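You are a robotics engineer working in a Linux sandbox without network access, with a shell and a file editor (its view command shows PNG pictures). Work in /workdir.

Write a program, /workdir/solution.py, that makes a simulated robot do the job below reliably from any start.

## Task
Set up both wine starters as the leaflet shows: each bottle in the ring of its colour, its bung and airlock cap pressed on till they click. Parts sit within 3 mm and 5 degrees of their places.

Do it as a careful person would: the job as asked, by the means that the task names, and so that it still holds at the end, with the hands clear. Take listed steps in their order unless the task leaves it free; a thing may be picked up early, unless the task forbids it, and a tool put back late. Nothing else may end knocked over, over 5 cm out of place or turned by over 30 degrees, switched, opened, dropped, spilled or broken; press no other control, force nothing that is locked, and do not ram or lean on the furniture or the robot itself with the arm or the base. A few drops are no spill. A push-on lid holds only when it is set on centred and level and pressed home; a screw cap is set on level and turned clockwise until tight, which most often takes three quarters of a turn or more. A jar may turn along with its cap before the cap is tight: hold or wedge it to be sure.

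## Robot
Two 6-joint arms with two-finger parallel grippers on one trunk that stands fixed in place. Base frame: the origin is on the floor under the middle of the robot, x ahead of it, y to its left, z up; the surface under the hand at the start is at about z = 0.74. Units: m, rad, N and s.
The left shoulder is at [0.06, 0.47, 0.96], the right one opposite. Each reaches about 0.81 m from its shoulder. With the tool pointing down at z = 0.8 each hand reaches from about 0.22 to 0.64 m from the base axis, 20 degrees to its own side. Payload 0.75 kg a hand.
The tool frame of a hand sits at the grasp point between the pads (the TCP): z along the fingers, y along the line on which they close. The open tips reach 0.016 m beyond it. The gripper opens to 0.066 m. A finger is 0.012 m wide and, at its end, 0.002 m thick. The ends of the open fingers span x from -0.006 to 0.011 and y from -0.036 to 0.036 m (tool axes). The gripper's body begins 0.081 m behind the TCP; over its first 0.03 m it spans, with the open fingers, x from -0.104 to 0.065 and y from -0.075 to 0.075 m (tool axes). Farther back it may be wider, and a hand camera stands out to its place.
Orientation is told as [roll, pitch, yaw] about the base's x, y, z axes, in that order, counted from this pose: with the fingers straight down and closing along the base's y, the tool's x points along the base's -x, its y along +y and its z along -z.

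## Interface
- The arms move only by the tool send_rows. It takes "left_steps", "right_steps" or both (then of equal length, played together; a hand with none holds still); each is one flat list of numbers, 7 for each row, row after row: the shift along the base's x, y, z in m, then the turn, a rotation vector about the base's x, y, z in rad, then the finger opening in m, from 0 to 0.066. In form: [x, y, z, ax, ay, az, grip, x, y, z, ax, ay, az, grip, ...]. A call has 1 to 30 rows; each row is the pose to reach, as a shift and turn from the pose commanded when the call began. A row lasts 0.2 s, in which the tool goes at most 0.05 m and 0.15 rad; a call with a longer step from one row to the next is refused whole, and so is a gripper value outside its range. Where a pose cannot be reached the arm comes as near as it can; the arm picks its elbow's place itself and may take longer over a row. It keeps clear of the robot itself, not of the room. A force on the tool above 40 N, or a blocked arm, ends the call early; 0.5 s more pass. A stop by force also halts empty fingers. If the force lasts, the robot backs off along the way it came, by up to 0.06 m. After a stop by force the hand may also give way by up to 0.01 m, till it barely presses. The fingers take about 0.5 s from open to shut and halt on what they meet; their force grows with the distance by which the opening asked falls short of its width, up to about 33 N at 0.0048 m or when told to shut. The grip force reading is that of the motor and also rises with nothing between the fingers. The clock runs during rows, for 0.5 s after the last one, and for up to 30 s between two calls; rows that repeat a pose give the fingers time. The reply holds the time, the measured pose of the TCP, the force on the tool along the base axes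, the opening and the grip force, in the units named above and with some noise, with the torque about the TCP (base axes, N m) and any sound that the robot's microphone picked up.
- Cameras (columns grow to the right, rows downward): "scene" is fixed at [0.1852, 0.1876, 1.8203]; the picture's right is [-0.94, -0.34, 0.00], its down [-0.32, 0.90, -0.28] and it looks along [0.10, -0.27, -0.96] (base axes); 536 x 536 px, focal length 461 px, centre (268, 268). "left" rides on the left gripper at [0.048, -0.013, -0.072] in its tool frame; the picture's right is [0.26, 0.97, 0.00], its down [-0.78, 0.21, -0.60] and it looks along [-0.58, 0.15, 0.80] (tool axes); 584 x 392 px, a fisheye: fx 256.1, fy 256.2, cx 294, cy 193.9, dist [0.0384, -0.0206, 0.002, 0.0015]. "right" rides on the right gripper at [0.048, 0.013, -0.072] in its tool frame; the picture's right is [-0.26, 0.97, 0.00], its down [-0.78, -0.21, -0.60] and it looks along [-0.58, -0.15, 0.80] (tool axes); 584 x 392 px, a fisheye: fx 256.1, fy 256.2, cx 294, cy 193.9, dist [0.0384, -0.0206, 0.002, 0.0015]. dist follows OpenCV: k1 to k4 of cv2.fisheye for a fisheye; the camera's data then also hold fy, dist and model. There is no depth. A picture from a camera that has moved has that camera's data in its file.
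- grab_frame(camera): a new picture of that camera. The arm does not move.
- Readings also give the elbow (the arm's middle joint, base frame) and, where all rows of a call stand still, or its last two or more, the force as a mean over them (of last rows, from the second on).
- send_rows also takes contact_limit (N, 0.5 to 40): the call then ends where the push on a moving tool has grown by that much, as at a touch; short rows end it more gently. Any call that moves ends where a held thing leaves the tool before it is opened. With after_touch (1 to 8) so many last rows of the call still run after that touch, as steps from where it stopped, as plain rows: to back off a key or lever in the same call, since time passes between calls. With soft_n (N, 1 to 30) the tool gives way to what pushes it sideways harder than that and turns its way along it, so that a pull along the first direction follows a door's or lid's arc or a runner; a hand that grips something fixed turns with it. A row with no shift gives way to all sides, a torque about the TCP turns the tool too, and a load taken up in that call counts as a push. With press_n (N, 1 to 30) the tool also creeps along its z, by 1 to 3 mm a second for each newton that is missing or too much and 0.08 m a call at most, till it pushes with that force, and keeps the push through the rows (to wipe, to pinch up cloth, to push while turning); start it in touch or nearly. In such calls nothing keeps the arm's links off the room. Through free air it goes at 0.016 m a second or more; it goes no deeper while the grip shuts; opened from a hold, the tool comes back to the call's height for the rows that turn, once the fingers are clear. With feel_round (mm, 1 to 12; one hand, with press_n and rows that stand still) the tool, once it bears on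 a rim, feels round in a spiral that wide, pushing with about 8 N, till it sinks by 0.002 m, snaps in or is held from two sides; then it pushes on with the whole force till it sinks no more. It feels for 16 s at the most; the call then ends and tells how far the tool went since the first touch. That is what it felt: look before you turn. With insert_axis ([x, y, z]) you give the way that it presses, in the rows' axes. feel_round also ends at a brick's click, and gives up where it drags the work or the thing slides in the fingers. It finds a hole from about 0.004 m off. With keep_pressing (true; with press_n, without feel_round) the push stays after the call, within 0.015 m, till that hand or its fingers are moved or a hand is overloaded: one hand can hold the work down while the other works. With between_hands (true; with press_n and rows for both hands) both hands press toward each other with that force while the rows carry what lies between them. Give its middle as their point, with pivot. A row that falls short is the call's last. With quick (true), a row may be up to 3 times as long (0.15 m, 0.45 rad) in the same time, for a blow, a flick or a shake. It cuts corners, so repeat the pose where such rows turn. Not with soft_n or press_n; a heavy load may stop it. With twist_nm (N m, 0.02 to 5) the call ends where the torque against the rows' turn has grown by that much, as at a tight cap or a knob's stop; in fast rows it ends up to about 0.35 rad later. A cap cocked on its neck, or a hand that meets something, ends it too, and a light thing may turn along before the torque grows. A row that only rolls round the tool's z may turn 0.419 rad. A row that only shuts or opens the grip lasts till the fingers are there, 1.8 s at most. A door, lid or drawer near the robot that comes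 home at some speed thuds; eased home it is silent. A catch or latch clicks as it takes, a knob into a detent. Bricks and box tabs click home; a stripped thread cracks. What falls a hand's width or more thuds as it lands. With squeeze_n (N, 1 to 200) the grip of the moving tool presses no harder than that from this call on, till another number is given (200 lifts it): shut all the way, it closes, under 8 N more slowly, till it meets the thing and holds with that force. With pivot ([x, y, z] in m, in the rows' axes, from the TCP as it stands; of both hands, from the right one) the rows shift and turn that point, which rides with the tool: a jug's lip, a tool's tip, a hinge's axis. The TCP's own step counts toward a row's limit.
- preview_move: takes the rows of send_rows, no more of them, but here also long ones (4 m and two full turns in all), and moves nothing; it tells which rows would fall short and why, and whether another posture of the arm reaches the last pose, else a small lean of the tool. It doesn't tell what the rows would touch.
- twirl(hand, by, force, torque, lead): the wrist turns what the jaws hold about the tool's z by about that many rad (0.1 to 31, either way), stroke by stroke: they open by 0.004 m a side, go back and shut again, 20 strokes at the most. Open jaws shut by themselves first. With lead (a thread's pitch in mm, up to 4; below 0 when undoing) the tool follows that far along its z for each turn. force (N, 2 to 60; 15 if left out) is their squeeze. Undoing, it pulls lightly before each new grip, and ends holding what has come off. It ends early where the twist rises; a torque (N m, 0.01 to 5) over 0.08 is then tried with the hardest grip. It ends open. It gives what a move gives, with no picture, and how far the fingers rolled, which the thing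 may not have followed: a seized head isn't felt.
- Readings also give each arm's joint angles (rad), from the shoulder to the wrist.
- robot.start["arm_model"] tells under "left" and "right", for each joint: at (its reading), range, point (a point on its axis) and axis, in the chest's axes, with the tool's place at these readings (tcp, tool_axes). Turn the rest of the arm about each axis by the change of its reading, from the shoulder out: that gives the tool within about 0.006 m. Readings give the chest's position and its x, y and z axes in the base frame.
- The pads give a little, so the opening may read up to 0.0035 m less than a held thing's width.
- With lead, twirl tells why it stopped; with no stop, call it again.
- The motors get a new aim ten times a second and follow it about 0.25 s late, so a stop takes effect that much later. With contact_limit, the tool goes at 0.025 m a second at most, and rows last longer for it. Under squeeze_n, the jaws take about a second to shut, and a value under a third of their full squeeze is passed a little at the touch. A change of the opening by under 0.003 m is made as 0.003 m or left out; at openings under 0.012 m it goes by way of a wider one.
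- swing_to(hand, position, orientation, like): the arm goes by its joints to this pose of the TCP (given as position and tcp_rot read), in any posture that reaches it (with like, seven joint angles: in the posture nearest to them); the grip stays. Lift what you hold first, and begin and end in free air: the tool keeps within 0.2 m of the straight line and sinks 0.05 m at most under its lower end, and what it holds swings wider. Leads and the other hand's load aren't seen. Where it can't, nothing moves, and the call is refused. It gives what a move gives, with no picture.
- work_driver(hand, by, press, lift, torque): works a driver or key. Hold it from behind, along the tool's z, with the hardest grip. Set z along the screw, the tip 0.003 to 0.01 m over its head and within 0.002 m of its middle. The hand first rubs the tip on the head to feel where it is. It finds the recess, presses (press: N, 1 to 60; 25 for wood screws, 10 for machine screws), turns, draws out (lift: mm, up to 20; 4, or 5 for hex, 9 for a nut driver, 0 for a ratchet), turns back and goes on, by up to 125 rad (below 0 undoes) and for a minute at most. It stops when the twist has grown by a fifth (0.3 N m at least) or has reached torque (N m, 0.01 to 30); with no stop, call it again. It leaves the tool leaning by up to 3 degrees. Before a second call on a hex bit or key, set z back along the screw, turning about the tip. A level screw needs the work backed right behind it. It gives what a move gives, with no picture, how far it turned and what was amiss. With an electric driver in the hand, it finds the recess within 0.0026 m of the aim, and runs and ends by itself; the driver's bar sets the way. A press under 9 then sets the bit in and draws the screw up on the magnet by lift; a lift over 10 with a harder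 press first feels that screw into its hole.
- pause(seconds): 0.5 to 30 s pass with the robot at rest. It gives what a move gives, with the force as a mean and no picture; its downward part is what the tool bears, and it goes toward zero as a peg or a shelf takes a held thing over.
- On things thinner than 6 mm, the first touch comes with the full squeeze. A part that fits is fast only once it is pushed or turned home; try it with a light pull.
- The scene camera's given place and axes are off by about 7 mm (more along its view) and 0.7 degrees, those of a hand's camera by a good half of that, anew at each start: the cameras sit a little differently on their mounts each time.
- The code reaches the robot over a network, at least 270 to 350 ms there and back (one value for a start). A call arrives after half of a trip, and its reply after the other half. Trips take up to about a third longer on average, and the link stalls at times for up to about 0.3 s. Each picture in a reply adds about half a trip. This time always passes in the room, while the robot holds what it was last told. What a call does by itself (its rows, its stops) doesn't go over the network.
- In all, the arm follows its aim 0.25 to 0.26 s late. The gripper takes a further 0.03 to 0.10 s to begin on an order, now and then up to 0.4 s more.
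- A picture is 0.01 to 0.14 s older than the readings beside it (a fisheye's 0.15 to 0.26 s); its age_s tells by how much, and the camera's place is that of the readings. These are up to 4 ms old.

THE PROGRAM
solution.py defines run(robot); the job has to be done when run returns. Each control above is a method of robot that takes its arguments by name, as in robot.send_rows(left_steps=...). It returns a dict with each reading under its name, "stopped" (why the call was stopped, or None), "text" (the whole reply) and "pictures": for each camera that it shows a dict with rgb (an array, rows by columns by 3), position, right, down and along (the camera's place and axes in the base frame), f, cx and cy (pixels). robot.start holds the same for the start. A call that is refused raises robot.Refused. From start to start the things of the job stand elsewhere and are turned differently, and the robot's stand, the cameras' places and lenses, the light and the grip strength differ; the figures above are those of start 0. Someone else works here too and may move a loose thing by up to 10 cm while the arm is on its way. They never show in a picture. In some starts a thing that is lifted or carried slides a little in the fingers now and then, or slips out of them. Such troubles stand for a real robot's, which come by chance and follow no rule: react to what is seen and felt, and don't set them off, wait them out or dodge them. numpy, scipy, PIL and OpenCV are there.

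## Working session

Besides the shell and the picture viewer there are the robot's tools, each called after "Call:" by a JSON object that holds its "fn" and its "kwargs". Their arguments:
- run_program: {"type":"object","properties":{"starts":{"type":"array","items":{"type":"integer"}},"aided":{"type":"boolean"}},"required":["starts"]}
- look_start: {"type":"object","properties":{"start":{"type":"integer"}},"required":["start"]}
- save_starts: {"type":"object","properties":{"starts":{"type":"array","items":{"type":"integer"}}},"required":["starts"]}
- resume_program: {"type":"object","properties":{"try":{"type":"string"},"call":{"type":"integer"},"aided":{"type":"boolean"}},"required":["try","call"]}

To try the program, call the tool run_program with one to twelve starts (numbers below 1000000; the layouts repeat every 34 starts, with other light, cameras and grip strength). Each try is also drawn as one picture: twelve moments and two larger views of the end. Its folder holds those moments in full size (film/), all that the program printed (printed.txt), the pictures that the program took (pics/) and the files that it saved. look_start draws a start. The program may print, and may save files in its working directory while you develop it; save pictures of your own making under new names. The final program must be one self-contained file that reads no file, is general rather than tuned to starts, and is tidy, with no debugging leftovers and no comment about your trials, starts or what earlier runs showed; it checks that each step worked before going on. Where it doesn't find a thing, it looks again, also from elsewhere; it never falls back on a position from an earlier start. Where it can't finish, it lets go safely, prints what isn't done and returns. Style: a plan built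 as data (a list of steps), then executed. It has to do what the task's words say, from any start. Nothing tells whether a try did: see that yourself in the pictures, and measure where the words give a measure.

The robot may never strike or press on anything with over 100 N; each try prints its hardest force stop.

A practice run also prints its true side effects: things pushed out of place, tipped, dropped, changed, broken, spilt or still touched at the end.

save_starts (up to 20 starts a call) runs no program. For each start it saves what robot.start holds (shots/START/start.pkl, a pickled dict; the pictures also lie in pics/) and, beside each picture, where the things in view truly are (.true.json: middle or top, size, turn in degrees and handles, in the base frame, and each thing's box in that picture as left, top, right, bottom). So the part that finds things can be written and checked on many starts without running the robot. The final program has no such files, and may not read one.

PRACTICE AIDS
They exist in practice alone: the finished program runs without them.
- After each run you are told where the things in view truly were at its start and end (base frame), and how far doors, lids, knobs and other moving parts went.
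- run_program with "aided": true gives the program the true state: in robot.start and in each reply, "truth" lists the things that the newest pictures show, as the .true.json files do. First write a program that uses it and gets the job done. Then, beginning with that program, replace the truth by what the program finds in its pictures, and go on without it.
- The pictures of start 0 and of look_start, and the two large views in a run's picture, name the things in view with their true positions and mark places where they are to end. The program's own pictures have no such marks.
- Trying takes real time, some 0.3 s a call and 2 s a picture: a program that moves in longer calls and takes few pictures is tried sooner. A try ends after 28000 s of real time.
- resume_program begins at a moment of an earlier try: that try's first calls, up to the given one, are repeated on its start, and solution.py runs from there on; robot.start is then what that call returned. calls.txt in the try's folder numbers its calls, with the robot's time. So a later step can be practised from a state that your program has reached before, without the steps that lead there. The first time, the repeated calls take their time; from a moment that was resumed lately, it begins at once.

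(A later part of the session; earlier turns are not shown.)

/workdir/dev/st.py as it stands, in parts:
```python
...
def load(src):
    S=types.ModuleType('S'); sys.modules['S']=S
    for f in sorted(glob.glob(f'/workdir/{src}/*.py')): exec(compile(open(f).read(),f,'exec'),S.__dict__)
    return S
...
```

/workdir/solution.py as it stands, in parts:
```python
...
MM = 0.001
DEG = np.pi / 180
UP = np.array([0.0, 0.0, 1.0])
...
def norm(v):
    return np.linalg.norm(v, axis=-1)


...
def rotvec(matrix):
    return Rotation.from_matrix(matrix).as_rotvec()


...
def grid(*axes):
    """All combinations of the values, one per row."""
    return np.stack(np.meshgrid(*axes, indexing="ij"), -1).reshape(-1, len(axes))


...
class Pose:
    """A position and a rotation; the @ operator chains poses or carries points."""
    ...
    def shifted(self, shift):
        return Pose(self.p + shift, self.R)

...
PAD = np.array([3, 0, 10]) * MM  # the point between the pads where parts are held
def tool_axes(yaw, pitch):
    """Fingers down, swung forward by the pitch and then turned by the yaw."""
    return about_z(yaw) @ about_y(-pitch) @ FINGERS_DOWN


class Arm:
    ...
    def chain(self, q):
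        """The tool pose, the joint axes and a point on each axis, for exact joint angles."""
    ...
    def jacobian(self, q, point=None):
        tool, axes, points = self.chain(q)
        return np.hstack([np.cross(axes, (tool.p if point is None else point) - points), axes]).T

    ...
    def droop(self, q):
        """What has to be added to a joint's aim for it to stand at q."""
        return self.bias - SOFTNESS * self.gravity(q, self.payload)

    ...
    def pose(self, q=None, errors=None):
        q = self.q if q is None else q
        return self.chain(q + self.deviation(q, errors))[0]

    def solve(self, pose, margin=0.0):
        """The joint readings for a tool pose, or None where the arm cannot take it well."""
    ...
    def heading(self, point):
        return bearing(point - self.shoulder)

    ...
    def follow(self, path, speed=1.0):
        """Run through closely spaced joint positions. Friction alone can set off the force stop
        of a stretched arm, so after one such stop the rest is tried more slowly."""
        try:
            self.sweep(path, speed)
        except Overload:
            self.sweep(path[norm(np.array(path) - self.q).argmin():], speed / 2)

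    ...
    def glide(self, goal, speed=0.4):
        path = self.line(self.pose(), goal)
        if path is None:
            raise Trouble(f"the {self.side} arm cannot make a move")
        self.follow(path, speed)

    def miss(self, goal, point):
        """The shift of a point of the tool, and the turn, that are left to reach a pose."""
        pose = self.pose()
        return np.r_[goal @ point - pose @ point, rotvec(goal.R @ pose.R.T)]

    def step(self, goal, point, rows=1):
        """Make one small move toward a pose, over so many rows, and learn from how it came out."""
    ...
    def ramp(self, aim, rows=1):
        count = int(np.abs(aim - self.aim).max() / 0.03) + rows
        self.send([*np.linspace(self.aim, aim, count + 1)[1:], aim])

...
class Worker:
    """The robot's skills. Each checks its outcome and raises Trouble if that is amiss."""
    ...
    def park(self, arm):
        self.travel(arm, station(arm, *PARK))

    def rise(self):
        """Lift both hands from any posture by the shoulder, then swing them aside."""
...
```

```bash
cd /workdir/dev; timeout 500 python3 b5.py '03[56]*'; cat b3.py
```

```text
035 50 r [33.5 -0.7 -0.1 -0.2  0.4 -1.5  1.3 -0.9  2.  -1.1 -0.8  1.   1.   4. ]
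035 50 r [41.  -1.3  0.1  0.1 -0.2 -0.6  0.8 -0.6  0.8 -0.1 -0.1  3.   2.   5. ]
035 52 l [31.6 -1.1 -0.4  0.  -0.5 -0.8 -0.6  0.   0.  -0.1 -0.3  2.   1.   5. ]
035 52 r [33.2 -1.   0.2 -0.   0.3 -0.8  0.6 -0.1  1.4 -0.7  0.7  1.   1.   5. ]
035 53 l [34.2 -1.2 -0.4  0.4  0.  -0.6 -0.8  0.   0.  -1.4  0.   1.   0.   9. ]
035 57 r [54.8 -0.9  0.1 -0.2  0.1  0.  -0.  -0.6 -0.8 -0.3 -1.2  1.   0.  12. ]
035 57 l [45.  -0.7 -0.3 -0.3  0.6  0.   0.   0.7  0.7 -4.8 -5.8  2.   1.  13. ]
035 58 l [33.4 -0.9 -0.5  0.6 -0.1  0.6 -0.8  1.4 -0.2  0.7 -0.9  2.   1.   5. ]
035 59 l [36.5 -1.   0.5  0.2  0.  -0.5  0.9 -0.5  0.9 -0.9  0.6  1.   1.   5. ]
035 59 r [54.3 -0.8  0.1 -0.1 -0.7 -0.6  1.3 -0.6  1.3  0.1  0.3  2.   3.   4. ]
035 60 l [33.2 -1.  -0.1  0.3  0.3  0.   0.   0.   0.   0.  -0.1  2.   1.   6. ]
035 60 r [34.6 -0.9  0.1  0.3 -0.2 -1.  -0.2  1.   0.2  0.9  0.2  2.   0.   6. ]
035 61 l [42.3 -0.6  0.   0.6 -0.7  1.4  0.1  1.4  0.1  1.   0.1  3.   2.   6. ]
035 61 r [33.3 -0.9 -0.   0.8  0.2 -0.8  0.6 -0.8  0.6 -0.6  0.4  1.   1.   6. ]
035 62 r [36.4 -0.8 -0.3 -0.2  0.1 -0.8  0.7 -0.8  0.7  0.   0.2  1.   1.   4. ]
035 62 r [36.  -0.9  0.2  0.3  0.4 -0.9  0.5 -0.9  0.5 -0.5  0.5  1.   1.   5. ]
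035 63 r [34.4 -1.   0.1 -0.6  0.2 -2.2  0.1 -1.7  1.  -0.8  0.9  1.   1.   5. ]
035 63 r [33.4 -1.1 -0.4 -0.2  0.1 -0.8  0.6  0.  -0.  -0.4 -0.3  1.   1.   5. ]
036 42 r [33.8 -0.9 -0.2  0.2  0.4 -1.4 -0.4 -0.9  0.5 -0.3  0.4  1.   0.   6. ]
036 42 r [32.5 -1.2  0.4 -0.1 -0.  -0.9  0.5 -0.4  1.4 -0.2  1.4  2.   1.   7. ]
036 64 r [33.  -1.2  0.3  0.1 -0.1 -1.4 -0.4 -0.9  0.5 -1.1  0.8  1.   1.   5. ]
036 64 r [32.6 -1.4  0.3 -0.5  1.  -1.5  1.3 -0.8  0.7 -0.8 -0.1  1.   1.   6. ]
036 65 l [34.7 -1.1 -0.1  0.1  0.2  0.8 -0.6  1.4  0.2 -0.1 -0.1  2.   1.   4. ]
036 65 r [36.6 -1.   0.1  0.9 -0.4 -0.8  0.7 -0.1  1.4 -0.8  0.7  2.   2.   7. ]
036 66 r [34.  -1.4 -0.2 -0.4  0.1 -2.2  0.6 -0.7  0.7 -1.  -0.1  1.   2.   7. ]
036 66 r [34.1 -1.  -0.2  0.   1.3 -0.6  0.8 -0.6  0.8  0.2 -0.2  1.   1.   8. ]
036 67 l [34.9 -0.9  0.1  0.  -0.6 -0.7  0.7 -0.7  0.7 -0.8  0.5  1.   0.   7. ]
036 67 r [35.2 -1.1  0.   0.   0.6 -0.7  0.7  0.  -0.   0.1 -0.4  2.   1.   4. ]
036 68 r [36.3 -1.1  0.5  0.   0.4 -1.6  1.2 -1.   2.  -1.   1.   1.   1.   4. ]
036 68 l [40.  -0.7  0.3  0.2 -0.5  1.4  0.2  1.4  0.2  1.   0.8  2.   2.   9. ]
036 69 l [40.4 -1.1  0.2  1.   0.   0.6 -0.8  1.4 -0.2  0.3  0.1  2.   1.   9. ]
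036 69 r [33.8 -1.4 -0.1 -0.2  0.6 -1.3  1.5 -1.3  1.5 -1.1  0.4  2.   0.   5. ]
036 70 l [35.5 -1.3  0.2 -0.1  0.2 -0.7  0.7  0.7  0.7 -0.2  1.   2.   1.   4. ]
036 70 r [33.  -0.9  0.3 -0.2  0.1  0.6 -0.8  2.  -0.9  1.1 -0.6  3.   2.   9. ]
036 71 r [34.7 -1.  -0.3 -0.3  0.   0.  -0.  -0.2 -1.4  0.4 -1.6  1.   1.   5. ]
036 71 l [43.8 -0.8  0.1 -0.  -0.4  0.   0.   0.   0.  -0.1  0.7  1.   1.   4. ]
036 72 l [33.2 -1.4 -0.1 -0.  -0.1  0.   0.   0.6 -0.8 -0.4 -0.1  1.   1.   5. ]
036 72 r [32.2 -1.4  0.3  0.2  0.1  0.  -0.   1.4 -0.1  0.1 -0.5  3.   2.   6. ]
036 73 r [58.1 -1.2 -0.3  0.2 -0.1  0.  -0.  -1.4  0.1 -0.8 -0.2  2.   1.   5. ]
036 73 r [36.9 -0.9  0.3  1.   0.6  0.  -0.   0.  -0.  -0.3 -0.1  1.   1.   7. ]
036 74 r [44.6 -1.   0.2  0.8  0.3  0.8  0.6  1.4 -0.1  1.  -0.3  2.   1.   6. ]
036 74 r [37.7 -0.5  0.  -0.5 -0.4 -0.8  0.7  0.  -0.  -0.2 -0.1  0.   1.  12. ]
pitch est(2) measerr(2) pre(2) post(2) peek(2) tilts steps
[37.21 -1.02  0.02  0.11  0.08 -0.48  0.29 -0.04  0.4  -0.34 -0.06  1.55  1.07  6.21]
[6.15 0.21 0.26 0.39 0.41 0.83 0.62 0.92 0.73 0.95 1.08 0.7  0.63 2.23]
pre-est [0.54 0.27] [0.79 0.6 ]
post-pre [0.44 0.11] [0.59 0.57]
peek-est [ 0.68 -0.08] [0.95 1.  ]
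peek-pre [ 0.14 -0.35] [0.96 1.13]
from fv import *
import re
def peeks(pattern):
    for f in sorted(glob.glob(f'/workdir/runs/{pattern}/trace.txt')):
        run=f.split('/')[-2]; lines=open(f).read().split('\n'); L=None
        for i,l in enumerate(lines):
            m=re.search(r'peek red 1.0 TRUE \[(.*?)\]',l)
            if m:
                L=L or rawload(run); n=int(re.search(r'fit (\d+)',lines[i-1]).group(1))
                T,O,V=rebuild(L,n); yield run,n,T[0],V[0],np.array(m.group(1).split(),float)
if __name__=='__main__':
    ims=[]
    for run,n,a,v,t in peeks(sys.argv[1]):
        c=a.pose@(a.height*S.UP); half=int(.022/S.norm(c-v.pose.p)*256)
        im=cv2.resize(draw(v,[],z=130/half,crop=c,half=half),(260,260)); cv2.putText(im,f'{run[4:]} {t[:2]} d{S.norm(c-v.pose.p):.2f}',(2,14),0,.45,(255,255,0),1); ims.append(im)
    n=6; ims=ims[:18]; ims+=[0*ims[0]]*(-len(ims)%n)
    cv2.imwrite('/workdir/v/m.png',np.vstack([np.hstack(ims[i:i+n]) for i in range(0,len(ims),n)]))
```

```bash
cd /workdir; cat > dev/exp4.py <<'EOF'


SHIFTS = grid(*[np.arange(-7, 7.1, 0.25) * MM] * 2, np.arange(-12, 6.1, 1) * MM)


def creep(self, goal, point, rows=1, gain=1.0):
    before, lag = self.q, self.lag(self.q)
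    aims = self.aim + SHIFTS @ np.linalg.inv(self.jacobian(self.aim))[:, :3].T
    pulls = aims - self.droop(before) - before
    moves = pulls - np.clip(pulls, -lag, lag)
    misses = self.miss(goal, point)[:3] - moves @ self.jacobian(before, self.pose() @ point)[:3].T
    cost = norm(misses * [1, 1, 0.3]) ** 2 + (0.01 * norm(moves)) ** 2 + (0.04 * norm(SHIFTS[:, :2])) ** 2
    aim = aims[cost.argmin()]
    turned = rotvec(self.chain(self.aim)[0].R @ self.chain(aim)[0].R.T)
    self.ramp(aim + np.linalg.solve(self.jacobian(aim), np.r_[0, 0, 0, turned]), rows)
    moved, pull = self.q - before, self.aim - self.droop(self.q) - self.q
    self.bias = self.bias + gain * (pull - np.where(np.abs(moved) > 0.7e-3, np.sign(moved) * lag, np.clip(pull, -lag, lag)))
    return moves[cost.argmin()]


def run(controls):
    import pickle
    w = Worker(controls); w.rise(); OUT = []; rng = np.random.default_rng(1)
    foot = PAD + np.array([0, 0, 8]) * MM
    for arm in w.arms:
        sg = np.sign(arm.shoulder[1])
        for trial in range(7):
            while True:
                p = np.array([rng.uniform(.36, .48), sg * rng.uniform(0.0, .15), 1.03])
                P = Pose(p, tool_axes(arm.heading(p) + rng.uniform(-.4, .4), rng.uniform(30, 45) * DEG))
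                if arm.solve(P) is not None and arm.solve(P.shifted(.04 * UP)) is not None: break
            d1, d2 = np.r_[rng.normal(0, 1, 2), 0] * MM, np.r_[rng.normal(0, .5, 2), 0] * MM
            for mode in ('old', 'new'):
                def go(tag, goal, rows=1):
                    q0, a0 = arm.q, arm.aim
                    pred = arm.step(goal, foot, rows) if mode == 'old' else creep(arm, goal, foot, rows)
                    OUT.append(dict(side=arm.side, trial=trial, mode=mode, tag=tag, miss=arm.miss(goal, foot), heading=arm.heading(p), h=height(), dq=arm.q - q0, da=arm.aim - a0, pred=pred))
                height = lambda: (arm.pose() @ foot - P @ foot)[2]
                lat = lambda G: norm(arm.miss(G, foot)[:2])
                arm.follow(np.linspace(arm.q, arm.solve(P.shifted(.04 * UP)), 20)[1:])
                arm.glide(P.shifted(13 * MM * UP), .25)
                G = P.shifted(d1)
                if mode == 'old':
                    for _ in range(8):
                        m = arm.miss(G.shifted(4 * MM * UP), foot)
                        if norm(m[:3] * [1, 1, 1 / 3]) < .9 * MM: break
                        go('s1', G.shifted(4 * MM * UP))
                else:
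                    for h in (11, 9, 7, 5): go('s1', G.shifted(h * MM * UP))
                G = G.shifted(d2)
                for _ in range(8):
                    m = arm.miss(G.shifted(3 * MM * UP), foot)
                    if norm(m[:3] * [1, 1, 1 / 3]) < (.6 if mode == 'old' else .4) * MM: break
                    go('s2', G.shifted((3 * MM if mode == 'old' else min(height() - .5 * MM, 3 * MM)) * UP))
                for _ in range(8):
                    if height() < -6 * MM: break
                    go('sink', G.shifted((min(height(), 3 * MM) - (3.5 if mode == 'old' else 2.5) * MM) * UP), 4)
        w.park(arm)
    pickle.dump(OUT, open('out.pkl', 'wb'))
EOF
cat src/*.py dev/exp4.py > solution.py
cat > dev/k1.py <<'EOF'
import pickle,glob,sys,numpy as np
np.set_printoptions(precision=2,suppress=True,linewidth=200)
O=[]
for f in glob.glob(f'/workdir/runs/{sys.argv[1]}*/out.pkl'): O+=[dict(o,f=f) for o in pickle.load(open(f,'rb'))]
def rt(o):
    c,s=np.cos(o['heading']),np.sin(o['heading']); m=o['miss']*1e3
    return np.array([c*m[0]+s*m[1],-s*m[0]+c*m[1],m[2]])
for mode in sorted({o['mode'] for o in O}):
    for tag in ('s1','s2','sink'):
        R=np.array([rt(o) for o in O if o['mode']==mode and o['tag']==tag])
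        if len(R): n=np.linalg.norm(R[:,:2],axis=1); print(mode,tag,len(R),'mean',R.mean(0),'sd',R.std(0),'rms',np.sqrt((n**2).mean()).round(2),'p90,max',np.percentile(n,[90,100]))
    print('  ang', np.degrees(np.percentile([np.linalg.norm(o['miss'][3:]) for o in O if o['mode']==mode and o['tag']=='sink'],[50,90,100])))
if len(sys.argv)>2:
    for o in O:
        if o['mode']==sys.argv[2] and o['trial'] in (1,2): print(o['side'][0],o['trial'],o['tag'],'h%.1f'%(o['h']*1e3),rt(o),'dq',(o['dq']*1e3).round(1),'pred',(o['pred']*1e3).round(1),'da',(o['da']*1e3).round(1))
EOF
```

```text
(no output)
```

Call:
{"fn": "run_program", "kwargs": {"starts": [24,42], "aided": true}}

```text
start 24: the program ran to its end; ended at 581 s after 339 calls; force stops 0; side effects: none; picture: runs/040_start24/film.png
truly, at the start (base frame, m): bottle board middle [0.444, 0.017, 0.756], turned -92.0 degrees; plum starter bottle middle [0.411, 0.42, 0.819], turned -127.0 degrees; airlock middle [0.565, -0.121, 0.779], turned 96.0 degrees; airlock bell middle [0.378, -0.392, 0.755], turned -121.0 degrees; apple starter bottle middle [0.487, 0.215, 0.819], turned -155.0 degrees; airlock middle [0.395, -0.191, 0.779], turned 112.0 degrees; airlock bell middle [0.313, -0.063, 0.755], turned 135.0 degrees; bored bung middle [0.348, 0.258, 0.754], turned 0.0 degrees; airlock cap middle [0.272, -0.142, 0.746], turned -175.0 degrees; bored bung middle [0.311, 0.068, 0.754], turned 100.0 degrees; airlock cap middle [0.318, -0.295, 0.746], turned -114.0 degrees; drilled block middle [0.485, -0.275, 0.754], turned -90.0 degrees; starters leaflet middle [0.738, -0.081, 0.873], turned -99.0 degrees
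truly, at the end (base frame, m): bottle board middle [0.444, 0.017, 0.756], turned -92.0 degrees; plum starter bottle middle [0.411, 0.42, 0.819], turned -127.0 degrees; airlock middle [0.565, -0.121, 0.779], turned 96.0 degrees; airlock bell middle [0.378, -0.392, 0.755], turned -121.0 degrees; apple starter bottle middle [0.487, 0.215, 0.819], turned -155.0 degrees; airlock middle [0.395, -0.191, 0.779], turned 112.0 degrees; airlock bell middle [0.313, -0.063, 0.755], turned 135.0 degrees; bored bung middle [0.348, 0.258, 0.754], turned 0.0 degrees; airlock cap middle [0.272, -0.142, 0.746], turned -175.0 degrees; bored bung middle [0.311, 0.068, 0.754], turned 100.0 degrees; airlock cap middle [0.318, -0.295, 0.746], turned -114.0 degrees

start 42: the program ran to its end; ended at 524 s after 316 calls; force stops 0; side effects: none; picture: runs/040_start42/film.png
truly, at the start (base frame, m): bottle board middle [0.34, 0.018, 0.756], turned -94.0 degrees; plum starter bottle middle [0.531, 0.388, 0.819], turned -28.0 degrees; airlock middle [0.473, -0.145, 0.779], turned 73.0 degrees; airlock bell middle [0.264, -0.41, 0.755], turned 57.0 degrees; apple starter bottle middle [0.491, 0.212, 0.819], turned 163.0 degrees; airlock middle [0.485, 0.069, 0.779], turned -74.0 degrees; airlock bell middle [0.546, -0.426, 0.755], turned -66.0 degrees; bored bung middle [0.341, 0.264, 0.754], turned -4.0 degrees; airlock cap middle [0.263, -0.333, 0.746], turned 172.0 degrees; bored bung middle [0.214, 0.003, 0.754], turned -95.0 degrees; airlock cap middle [0.525, -0.262, 0.746], turned 149.0 degrees; drilled block middle [0.435, -0.275, 0.754], turned -90.0 degrees; starters leaflet middle [0.708, 0.068, 0.873], turned -97.0 degrees
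truly, at the end (base frame, m): bottle board middle [0.34, 0.018, 0.756], turned -94.0 degrees; plum starter bottle middle [0.531, 0.388, 0.819], turned -28.0 degrees; airlock middle [0.473, -0.145, 0.779], turned 73.0 degrees; airlock bell middle [0.264, -0.41, 0.755], turned 57.0 degrees; apple starter bottle middle [0.491, 0.212, 0.819], turned 163.0 degrees; airlock middle [0.485, 0.069, 0.779], turned -74.0 degrees; airlock bell middle [0.546, -0.426, 0.755], turned -66.0 degrees; bored bung middle [0.341, 0.264, 0.754], turned -4.0 degrees; airlock cap middle [0.263, -0.333, 0.746], turned 172.0 degrees; bored bung middle [0.214, 0.003, 0.754], turned -95.0 degrees; airlock cap middle [0.525, -0.262, 0.746], turned 149.0 degrees; drilled block middle [0.435, -0.275, 0.754], turned -90.0 degrees
```

```bash
cd /workdir/dev; python3 k1.py 040 new | head -70
```

```text
new s1 112 mean [-0.03 -0.01 -0.33] sd [0.5  0.61 0.99] rms 0.79 p90,max [1.16 2.9 ]
new s2 123 mean [ 0.03  0.06 -0.15] sd [0.51 0.73 0.99] rms 0.89 p90,max [1.48 2.45]
new sink 111 mean [-0.05 -0.11 -0.29] sd [0.55 0.69 1.23] rms 0.9 p90,max [1.45 2.59]
  ang [0.59 0.99 1.37]
old s1 55 mean [-0.05 -0.05  0.28] sd [0.72 0.7  1.9 ] rms 1.0 p90,max [1.55 2.57]
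old s2 40 mean [-0.06 -0.12 -0.09] sd [0.4  0.63 0.8 ] rms 0.76 p90,max [1.3  2.22]
old sink 90 mean [ 0.19 -0.   -0.21] sd [0.44 0.65 1.22] rms 0.8 p90,max [1.18 1.69]
  ang [1.08 1.49 1.86]
l 1 s1 h12.0 [-0.21  0.16 -0.96] dq [ -3.2  -0.3   8.5   6.9  -6.5 -13.8] pred [ -2.8  -2.2  13.9   7.4 -11.5 -15.7] da [ -7.   -0.6   7.6   6.9  -5.4 -10.8]
l 1 s1 h9.1 [-0.13  0.35 -0.14] dq [ -0.2  -0.5  10.6   1.5 -11.   -2. ] pred [-0.  -0.  10.   1.7 -9.8 -2.7] da [-0.  -0.  10.   1.8 -9.8 -2.8]
l 1 s1 h7.8 [-0.02 -0.32 -0.8 ] dq [ 2.4 -0.9  6.1 -3.5 -6.5 -0.1] pred [ 1.9 -0.7  8.5 -3.1 -9.3  7.2] da [10.4 -1.2  8.5 -7.2 -9.3 11.3]
l 1 s1 h4.5 [ 0.08 -0.07  0.52] dq [  0.1  -0.2  11.6   0.1 -12.2   0.2] pred [ 0.   0.   9.   0.  -9.1 -0.6] da [-1.5  0.7  9.   3.  -9.1 -4.6]
l 1 s2 h3.4 [-0.01 -0.12 -0.37] dq [ 0.1 -0.2  3.5  0.1 -2.3 -0.1] pred [ 0.  -0.2  4.9  0.3 -3.6 -2.2] da [-0.9 -1.   4.9  1.4 -3.6 -2.2]
l 1 sink h1.3 [ 0.22 -0.13 -0.84] dq [-0.1 -0.7  8.3  1.8 -8.1 -0.2] pred [ 0.   0.   9.   0.8 -9.7 -1.1] da [ 1.2  0.7  9.   0.8 -9.7 -1.2]
l 1 sink h-0.5 [-0.1  -0.05 -0.62] dq [  0.2  -0.6   8.9   1.1 -12.1   0.2] pred [  0.    0.    9.5   1.8 -11.9  -2.7] da [  0.6   2.5   9.5   1.8 -11.9  -2.7]
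l 1 sink h-2.9 [ 0.05 -0.38 -0.18] dq [ 0.4 -0.3  8.7  2.1 -9.1 -1. ] pred [ 0.   0.   9.1  1.9 -9.5 -2.8] da [-0.   0.6  9.1  1.9 -9.5 -2.8]
l 1 sink h-6.0 [ 0.54 -0.4   0.61] dq [  0.   -0.6  11.3   1.8 -10.5  -2.1] pred [ 0.   0.   8.5  0.9 -9.5 -1.2] da [ 1.2  1.   8.5  0.9 -9.5 -1.2]
l 1 sink h-7.8 [ 0.02  0.93 -0.71] dq [ -4.9  -0.8  10.7  13.8 -14.8 -23. ] pred [ -3.6   0.   10.2  13.6 -13.6 -21. ] da [-12.    6.4  10.   13.8 -13.4 -21.3]
l 2 s1 h10.1 [0.58 0.11 0.93] dq [ 0.3  5.  -0.  -0.4  5.1  0.1] pred [0.  4.1 0.  0.  1.5 0. ] da [ -2.3   5.5 -14.2   3.2   8.   -5.4]
l 2 s1 h9.3 [ 0.25  0.08 -0.33] dq [ 0.   2.2 -1.   0.   0.2  0. ] pred [ 0.   2.3  0.   0.  -2.4  0. ] da [ 0.5  2.4  3.5 -1.4 -5.6  2.3]
l 2 s1 h5.8 [ 0.37 -0.49  1.2 ] dq [  0.3   0.   12.3   0.  -14.2  -0. ] pred [  0.    0.    9.3  -1.3 -12.5   5.2] da [  2.2  -8.8  22.1  -3.9 -12.5   6.5]
l 2 s1 h5.1 [ 0.27  0.5  -0.08] dq [-2.7 -0.2  3.2  1.5 -4.7  0.1] pred [-1.8  0.   2.6  2.4 -5.3 -7.7] da [-10.    0.6   2.5   6.5  -5.2 -11.8]
l 2 s2 h4.3 [ 0.1  -0.33 -1.32] dq [ 4.8  1.7  0.2 -5.4 -0.1  6.9] pred [ 3.7  3.7  0.  -4.6  0.3 11.4] da [ 12.3  11.7 -12.7  -8.5   3.6  15.3]
l 2 s2 h3.2 [ 0.01  0.51 -0.19] dq [-3.3 -0.6  5.2  4.1 -7.4 -2. ] pred [-1.8  0.   4.4  1.9 -6.1 -7. ] da [-10.4 -10.1  17.3   6.   -9.2 -11.1]
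l 2 s2 h2.2 [ 0.35 -0.16  0.48] dq [ 3.1  0.   3.4 -6.1 -1.7  5. ] pred [ 2.4  0.   3.  -4.8 -3.2 11.6] da [11.   2.8  2.9 -8.9 -3.1 15.7]
l 2 s2 h1.6 [ 0.25 -0.22  0.11] dq [ 0.3  2.3 -2.2  0.   2.8  0. ] pred [ 0.   2.9 -3.7  0.   3.5  0. ] da [ -0.    9.6 -16.6   1.3   6.7  -2.1]
l 2 s2 h1.5 [-0.4  -0.24 -0.45] dq [-1.5  1.  -0.8  4.2 -2.6 -1.9] pred [-1.6  0.6  0.   3.7 -2.1 -9.7] da [ -9.9   0.6   2.5   6.4  -5.2 -11.7]
l 2 s2 h1.3 [-0.03  0.52 -0.3 ] dq [-1.9 -0.1 -0.1  2.1  1.9 -5. ] pred [-0.9  0.   0.   1.7  2.3 -2.8] da [ -0.9 -11.2   5.4   1.7   5.5  -2.8]
l 2 s2 h-0.2 [0.54 0.11 1.01] dq [ 2.5  0.   4.7 -5.8 -2.2  5. ] pred [ 2.1  0.   2.1 -5.  -1.8 11.8] da [10.7 -2.   9.4 -9.  -4.9 15.8]
l 2 s2 h0.1 [-0.05 -0.04 -0.81] dq [-0.  -0.1  0.4 -0.  -3.7  2. ] pred [ 0.   0.   2.3 -0.5 -5.6  0.7] da [-0.8  3.2  2.3 -0.5 -5.6  0.7]
l 2 sink h-1.4 [-0.17 -0.05 -1.01] dq [ 0.1 -0.2  6.3 -1.9 -8.4  3.8] pred [ 0.   0.   8.3 -1.9 -9.4  2.9] da [ 0.   1.3  8.3 -1.9 -9.4  2.9]
l 2 sink h-3.3 [-0.08 -0.15 -0.6 ] dq [ 0.2 -0.2  7.3 -1.7 -8.6  1.2] pred [ 0.   0.   8.3 -2.6 -9.2  4. ] da [ 0.9  1.3  8.3 -2.6 -9.2  4.1]
l 2 sink h-6.6 [ 0.38 -0.38  0.85] dq [  0.9   0.7  10.3  -3.6 -10.1   4.1] pred [ 0.   0.   8.1 -2.  -9.3  3. ] da [ 0.   1.5  8.1 -2.  -9.3  3. ]
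r 1 s1 h11.9 [-0.31  0.78 -0.94] dq [ 2.7 -0.1  8.2 -4.1 -5.5  0.3] pred [ 4.9  0.   9.3 -7.2 -5.4  5.9] da [ 7.6 -4.3  6.  -7.9 -2.8 11.5]
r 1 s1 h9.2 [-0.02 -0.07 -0.16] dq [ 2.4  0.5  8.6 -1.8 -9.4  2. ] pred [  1.8   0.    9.4  -0.1 -10.    0.4] da [  1.8   0.5   9.4  -0.1 -10.    0.4]
r 1 s1 h6.5 [-0.28 -0.31  0.5 ] dq [ 0.5  4.3  0.9 -0.2 -1.2  1.8] pred [ 0.2  3.8 -1.3 -1.5  3.2  1.9] da [  0.2   7.8 -14.2  -1.4   6.4   1.9]
r 1 s1 h6.6 [-0.35 -0.42 -1.6 ] dq [ 0.2  0.  -0.2 -0.1 -0.1  0. ] pred [ 0.   0.3  6.3  0.  -6.5  0. ] da [-0.4  0.3  6.3  1.7 -6.5 -2.2]
r 1 s2 h6.0 [-1.13 -0.56 -2.99] dq [-3.1  5.5 -7.1  9.1  5.7 -8.9] pred [ -4.1   6.7  -3.2   8.9   7.9 -14.6] da [-11.7   6.7 -16.2  10.9  11.2 -16.1]
r 1 s2 h4.1 [-0.14  0.19 -1.06] dq [-2.3 -0.1  4.8  3.9 -0.2 -5.2] pred [-1.5  0.   7.5  2.9 -2.4 -4. ] da [ -1.6 -14.5  20.4   2.9  -5.6  -4. ]
r 1 s2 h3.9 [ 0.04  0.47 -0.93] dq [-0.6 -0.4  1.   0.3 -0.4 -0.1] pred [-0.   0.   2.7  0.7 -3.1 -0.8] da [-0.   0.5  2.7  0.7 -3.1 -0.8]
r 1 s2 h3.9 [-0.49  1.19 -0.95] dq [ 0.8 -0.1  1.5 -7.2 -5.7  5.1] pred [ 2.7  0.   3.2 -7.1 -5.  12.2] da [ 10.8   0.2   3.1 -11.2  -4.9  16.3]
r 1 s2 h2.6 [ 0.03 -0.77  0.44] dq [ 4.4  0.4  2.7 -3.9 -0.7  5.1] pred [ 2.7  0.   2.7 -2.9 -1.2  4.2] da [ 2.7 -2.   2.7 -2.9 -1.2  4.2]
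r 1 s2 h2.9 [-0.32 -0.84 -0.8 ] dq [-2.2 -0.5  1.7 10.7 -4.  -8.3] pred [ -3.6   0.    2.9  10.6  -3.8 -16.9] da [-12.2   2.8   2.8  14.7  -3.6 -21. ]
r 1 s2 h1.5 [0.45 0.03 0.83] dq [-1.9 -0.3  3.5  1.2 -0.1 -3.8] pred [-1.9  0.   0.   1.   2.1 -1.7] da [-1.9 -4.3 -0.8  1.   5.3 -1.7]
r 1 s2 h2.2 [-0.4   0.21 -1.16] dq [-0.1  0.1  0.   0.3 -5.1 -1.8] pred [ 0.   0.   3.9  1.7 -7.5 -2.1] da [  0.5   6.9   3.9   1.8 -10.7  -2.1]
r 1 sink h-0.2 [-0.04  0.68 -0.1 ] dq [-0.7 -0.1  8.9  1.7 -9.9 -1.2] pred [ 0.   0.   8.7  2.6 -9.5 -3.3] da [-0.4  1.1  8.7  2.6 -9.5 -3.4]
r 1 sink h-3.2 [0.3  0.36 0.49] dq [  2.4   0.   10.8  -5.1 -13.    4.8] pred [  3.5   0.    8.8  -7.4 -11.6  12.9] da [ 12.1   1.    8.7 -11.7 -11.5  17.2]
r 1 sink h-6.3 [-0.01 -0.51  0.63] dq [ 2.   5.7 -0.3 -1.9  0.1  3.1] pred [ 1.3  4.6 -0.4 -1.8  0.   2.5] da [  1.3  11.9 -13.3  -1.8   1.2   2.5]
r 2 s1 h11.2 [ 0.24 -0.33 -0.22] dq [ -0.5  -0.4  13.   -0.4 -11.3  -0.1] pred [  0.    0.   13.3  -4.5 -11.5   3.9] da [ 0.1 -3.1 10.9 -3.3 -7.   4.8]
r 2 s1 h9.0 [ 0.7  -0.07  0.04] dq [ 0.3  4.  -0.9 -0.   5.3  0.1] pred [ 0.   6.6 -3.5  0.   5.  -1.8] da [ -0.1   7.2 -16.4   3.9   8.2  -5.7]
r 2 s1 h7.8 [-1.32  0.24 -0.78] dq [ -0.2   1.3   7.9 -11.9 -19.5  10.1] pred [  0.    0.    8.8  -6.8 -14.   12.2] da [  3.3  -1.1  21.7 -11.  -17.1  16.6]
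r 2 s1 h4.8 [0.11 0.68 0.21] dq [ 0.5  0.5  7.2 -3.8 -0.2  4. ] pred [ 1.1  0.   6.8 -1.5 -1.1  2.5] da [ 1.1 -5.   6.8 -1.5 -1.1  2.5]
r 2 s2 h3.5 [-0.22  0.15 -0.53] dq [ 0.2  0.7  3.3 -0.  -4.9 -0. ] pred [ 0.   0.   6.5  0.  -7.9  0. ] da [-4.4  0.2  6.5  0.1 -7.9 -1.2]
r 2 sink h-0.1 [ 0.79 -0.01  0.6 ] dq [ -0.3  -0.5  12.3  -2.  -10.4   1. ] pred [ 0.   0.9  8.9 -3.4 -9.4  3.4] da [-1.2  0.9  8.9 -3.6 -9.4  4.7]
r 2 sink h-0.1 [ 0.29 -0.16 -2.52] dq [-0.3  0.3  0.5 -0.  -3.5  0. ] pred [-0.6  5.1  0.   0.  -3.1  0. ] da [-3.7  5.1 -3.5  1.9 -3.1 -3.6]
r 2 sink h-0.7 [ 0.09  0.04 -1.87] dq [-0.3  1.2  0.6 -1.  -1.4  2. ] pred [ 0.   4.9  0.  -1.6  0.   2.4] da [ 4.   4.9 -3.3 -3.6  0.3  6.1]
r 2 sink h-2.8 [-0.28 -0.19 -0.43] dq [ 0.3  4.4 -0.5  0.  -0.2  0.1] pred [0.  3.7 0.  0.  0.  0. ] da [-1.8  3.7 -5.   1.9  0.4 -3.1]
r 2 sink h-5.2 [-0.03  0.4  -0.06] dq [-0.4  0.6  8.2 -6.8 -8.3 11.8] pred [  0.    0.    9.6  -6.1 -10.2   8.6] da [  2.7  -8.6  22.   -8.1 -10.7  12. ]
r 2 sink h-7.3 [-0.02 -0.05 -0.41] dq [ -0.2  -0.2   8.4  -1.9 -11.3   0.3] pred [ -0.5   0.    8.4  -0.5 -11.2   0. ] da [ -5.8   1.4   8.4  -0.5 -11.2  -0.9]
l 1 s1 h12.0 [-0.69 -0.6  -1.  ] dq [-0.1 -0.3  0.1 -0.1  3.8  0. ] pred [-1.9  0.   0.   1.8  7.7 -2.3] da [ -1.4   5.4 -14.9  -0.4   9.7   0.7]
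l 1 s1 h8.2 [-0.37 -0.66  0.78] dq [ -0.   -1.9  16.5   3.1 -16.4  -6. ] pred [ -1.7  -6.3  22.    5.5 -21.2  -8.7] da [ -1.7  -9.6  34.9   5.7 -24.4  -8.9]
l 1 s1 h8.2 [ 0.21  0.7  -1.21] dq [-2.9 -2.4  4.1  2.4 -1.7 -4.9] pred [-1.6 -0.8  4.6  2.  -3.3 -3.1] da [-1.6 -0.8  4.6  2.  -3.3 -3.1]
l 1 s1 h5.9 [-0.01 -0.48 -0.92] dq [  3.9  -0.3   8.7  -5.2 -11.3   4.8] pred [  2.7  -0.   10.   -3.4 -12.2   7.7] da [ 11.3  -0.   10.   -7.5 -12.1  11.8]
l 1 s2 h2.4 [ 0.29 -0.68  0.61] dq [-1.1 -0.5 12.3  6.9 -9.5 -6.8] pred [ -2.2   0.    8.8   6.6  -7.2 -12.6] da [-10.8   0.8   8.7  10.7  -7.1 -16.7]
l 1 s2 h1.0 [0.52 1.45 0.94] dq [-4.2 -1.1  7.3  3.6 -7.  -6.9] pred [-1.4  0.   3.5  2.2 -5.1 -3.4] da [-1.4  2.1  3.5  2.2 -5.1 -3.4]
l 1 s2 h1.0 [ 0.28 -1.67 -0.59] dq [ 7.6 -0.4  0.4 -8.7 -2.6 12.7] pred [ 4.3  0.   2.2 -6.1 -5.6 12. ] da [ 12.9   0.8   2.1 -10.2  -5.5  16.1]
l 1 s2 h1.0 [-0.52  0.93 -0.44] dq [ -6.6   0.1   2.9  10.1  -7.1 -12.9] pred [ -5.    0.    3.1   8.8  -4.6 -15.9] da [-13.6   4.6   2.9  12.8  -4.5 -20. ]
l 1 s2 h0.2 [0.21 0.55 0.31] dq [ 2.7  0.2 -0.1 -8.7  3.7  9.1] pred [ 3.3  0.   0.  -7.6  2.1 14.1] da [ 11.9   2.6 -10.7 -11.5   5.4  18. ]
l 1 s2 h0.2 [ 0.36  0.01 -0.57] dq [ 0.9 -0.2 -0.2 -0.2  1.   0.1] pred [ 1.3  0.   2.5  0.  -3.7  0. ] da [ 1.3 -6.3 13.2  0.2 -6.9 -0.2]
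l 1 s2 h0.6 [-1.08 -0.25 -0.84] dq [  0.1  -0.3   3.5   3.9 -12.2  -0.2] pred [ 0.   0.   3.2  1.4 -5.6 -3.9] da [-3.7  6.5  3.2  5.  -8.8 -7.7]
```

```bash
cd /workdir; cat > dev/exp5.py <<'EOF'


SHIFTS = grid(*[np.arange(-4, 4.1, 0.2) * MM] * 2, np.arange(-6, 0.1, 0.5) * MM)


def exact(self, aim):
    turned = rotvec(self.chain(self.aim)[0].R @ self.chain(aim)[0].R.T)
    return aim + np.linalg.solve(self.jacobian(aim), np.r_[0, 0, 0, turned])


def slide(self, shift, rows):
    self.ramp(exact(self, self.aim + np.linalg.inv(self.jacobian(self.aim))[:, :3] @ shift), rows)


def learn(self, before):
    lag = self.lag(self.q)
    moved, pull = self.q - before, self.aim - self.droop(self.q) - self.q
    self.bias = self.bias + (pull - np.where(np.abs(moved) > 1e-3, np.sign(moved) * lag, np.clip(pull, -lag, lag)))


def creep(self, goal, point, rows=1):
    before, lag = self.q, self.lag(self.q)
    aims = self.aim + SHIFTS @ np.linalg.inv(self.jacobian(self.aim))[:, :3].T
    pulls = aims - self.droop(before) - before
    moves = pulls - np.clip(pulls, -lag, lag)
    misses = self.miss(goal, point)[:3] - moves @ self.jacobian(before, self.pose() @ point)[:3].T
    cost = norm(misses * [1, 1, 0.3]) ** 2 + (0.01 * norm(moves)) ** 2 + (0.35 * norm(SHIFTS[:, :2])) ** 2 + (0.6 * moves[:, 0]) ** 2
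    self.ramp(exact(self, aims[cost.argmin()]), rows)
    learn(self, before)
    return moves[cost.argmin()]


def run(controls):
    import pickle
    w = Worker(controls); w.rise(); OUT = []; rng = np.random.default_rng(1)
    foot = PAD + np.array([0, 0, 8]) * MM
    for arm in w.arms:
        sg = np.sign(arm.shoulder[1])
        for trial in range(7):
            while True:
                p = np.array([rng.uniform(.36, .48), sg * rng.uniform(0.0, .15), 1.03])
                P = Pose(p, tool_axes(arm.heading(p) + rng.uniform(-.4, .4), rng.uniform(30, 45) * DEG))
                if arm.solve(P) is not None and arm.solve(P.shifted(.04 * UP)) is not None: break
            d1, d2 = np.r_[rng.normal(0, 1, 2), 0] * MM, np.r_[rng.normal(0, .5, 2), 0] * MM
            for mode in ('open', 'new2'):
                def go(tag, goal, rows=1):
                    q0, a0, pred = arm.q, arm.aim, np.zeros(6)
                    if tag != 'sink': arm.step(goal, foot, rows)
                    elif mode == 'open': slide(arm, -2.5 * MM * UP, rows)
                    else: pred = creep(arm, goal, foot, rows)
                    OUT.append(dict(side=arm.side, trial=trial, mode=mode, tag=tag, miss=arm.miss(goal, foot), heading=arm.heading(p), h=height(), dq=arm.q - q0, da=arm.aim - a0, pred=pred))
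                    return q0
                height = lambda: (arm.pose() @ foot - P @ foot)[2]
                lat = lambda G: norm(arm.miss(G, foot)[:2])
                arm.follow(np.linspace(arm.q, arm.solve(P.shifted(.04 * UP)), 20)[1:])
                arm.glide(P.shifted(13 * MM * UP), .25)
                G = P.shifted(d1)
                for _ in range(8):
                    m = arm.miss(G.shifted(7 * MM * UP), foot)
                    if norm(m[:3] * [1, 1, 1 / 3]) < .9 * MM: break
                    go('s1', G.shifted(7 * MM * UP))
                G = G.shifted(d2)
                for _ in range(12):
                    h = height()
                    q0 = go('s2', G.shifted((h - 1.5 * MM if h > 2.5 * MM else 7 * MM) * UP))
                    if lat(G) < .45 * MM and height() < h - .5 * MM: break
                OUT.append(dict(OUT[-1], tag='s3'))
                bias = arm.bias
                if mode == 'new2': learn(arm, q0)
                for _ in range(9):
                    if height() < -6 * MM: break
                    go('sink', G.shifted((height() - 2.5 * MM) * UP), 4)
                arm.bias = bias
        w.park(arm)
    pickle.dump(OUT, open('out.pkl', 'wb'))
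EOF
cat src/*.py dev/exp5.py > solution.py; sed -i "s/('s1','s2','sink')/('s1','s2','s3','sink')/" dev/k1.py
```

```text
(no output)
```

Call:
{"fn": "run_program", "kwargs": {"starts": [24,42], "aided": true}}

```text
start 24: the program ran to its end; ended at 715 s after 423 calls; force stops 0; side effects: none; picture: runs/041_start24/film.png
truly, at the start (base frame, m): bottle board middle [0.444, 0.017, 0.756], turned -92.0 degrees; plum starter bottle middle [0.411, 0.42, 0.819], turned -127.0 degrees; airlock middle [0.565, -0.121, 0.779], turned 96.0 degrees; airlock bell middle [0.378, -0.392, 0.755], turned -121.0 degrees; apple starter bottle middle [0.487, 0.215, 0.819], turned -155.0 degrees; airlock middle [0.395, -0.191, 0.779], turned 112.0 degrees; airlock bell middle [0.313, -0.063, 0.755], turned 135.0 degrees; bored bung middle [0.348, 0.258, 0.754], turned 0.0 degrees; airlock cap middle [0.272, -0.142, 0.746], turned -175.0 degrees; bored bung middle [0.311, 0.068, 0.754], turned 100.0 degrees; airlock cap middle [0.318, -0.295, 0.746], turned -114.0 degrees; drilled block middle [0.485, -0.275, 0.754], turned -90.0 degrees; starters leaflet middle [0.738, -0.081, 0.873], turned -99.0 degrees
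truly, at the end (base frame, m): bottle board middle [0.444, 0.017, 0.756], turned -92.0 degrees; plum starter bottle middle [0.411, 0.42, 0.819], turned -127.0 degrees; airlock middle [0.565, -0.121, 0.779], turned 96.0 degrees; airlock bell middle [0.378, -0.392, 0.755], turned -121.0 degrees; apple starter bottle middle [0.487, 0.215, 0.819], turned -155.0 degrees; airlock middle [0.395, -0.191, 0.779], turned 112.0 degrees; airlock bell middle [0.313, -0.063, 0.755], turned 135.0 degrees; bored bung middle [0.348, 0.258, 0.754], turned 0.0 degrees; airlock cap middle [0.272, -0.142, 0.746], turned -175.0 degrees; bored bung middle [0.311, 0.068, 0.754], turned 100.0 degrees; airlock cap middle [0.318, -0.295, 0.746], turned -114.0 degrees

start 42: the program ran to its end; ended at 606 s after 353 calls; force stops 0; side effects: none; picture: runs/041_start42/film.png
truly, at the start (base frame, m): bottle board middle [0.34, 0.018, 0.756], turned -94.0 degrees; plum starter bottle middle [0.531, 0.388, 0.819], turned -28.0 degrees; airlock middle [0.473, -0.145, 0.779], turned 73.0 degrees; airlock bell middle [0.264, -0.41, 0.755], turned 57.0 degrees; apple starter bottle middle [0.491, 0.212, 0.819], turned 163.0 degrees; airlock middle [0.485, 0.069, 0.779], turned -74.0 degrees; airlock bell middle [0.546, -0.426, 0.755], turned -66.0 degrees; bored bung middle [0.341, 0.264, 0.754], turned -4.0 degrees; airlock cap middle [0.263, -0.333, 0.746], turned 172.0 degrees; bored bung middle [0.214, 0.003, 0.754], turned -95.0 degrees; airlock cap middle [0.525, -0.262, 0.746], turned 149.0 degrees; drilled block middle [0.435, -0.275, 0.754], turned -90.0 degrees; starters leaflet middle [0.708, 0.068, 0.873], turned -97.0 degrees
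truly, at the end (base frame, m): bottle board middle [0.34, 0.018, 0.756], turned -94.0 degrees; plum starter bottle middle [0.531, 0.388, 0.819], turned -28.0 degrees; airlock middle [0.473, -0.145, 0.779], turned 73.0 degrees; airlock bell middle [0.264, -0.41, 0.755], turned 57.0 degrees; apple starter bottle middle [0.491, 0.212, 0.819], turned 163.0 degrees; airlock middle [0.485, 0.069, 0.779], turned -74.0 degrees; airlock bell middle [0.546, -0.426, 0.755], turned -66.0 degrees; bored bung middle [0.341, 0.264, 0.754], turned -4.0 degrees; airlock cap middle [0.263, -0.333, 0.746], turned 172.0 degrees; bored bung middle [0.214, 0.003, 0.754], turned -95.0 degrees; airlock cap middle [0.525, -0.262, 0.746], turned 149.0 degrees; drilled block middle [0.435, -0.275, 0.754], turned -90.0 degrees
```

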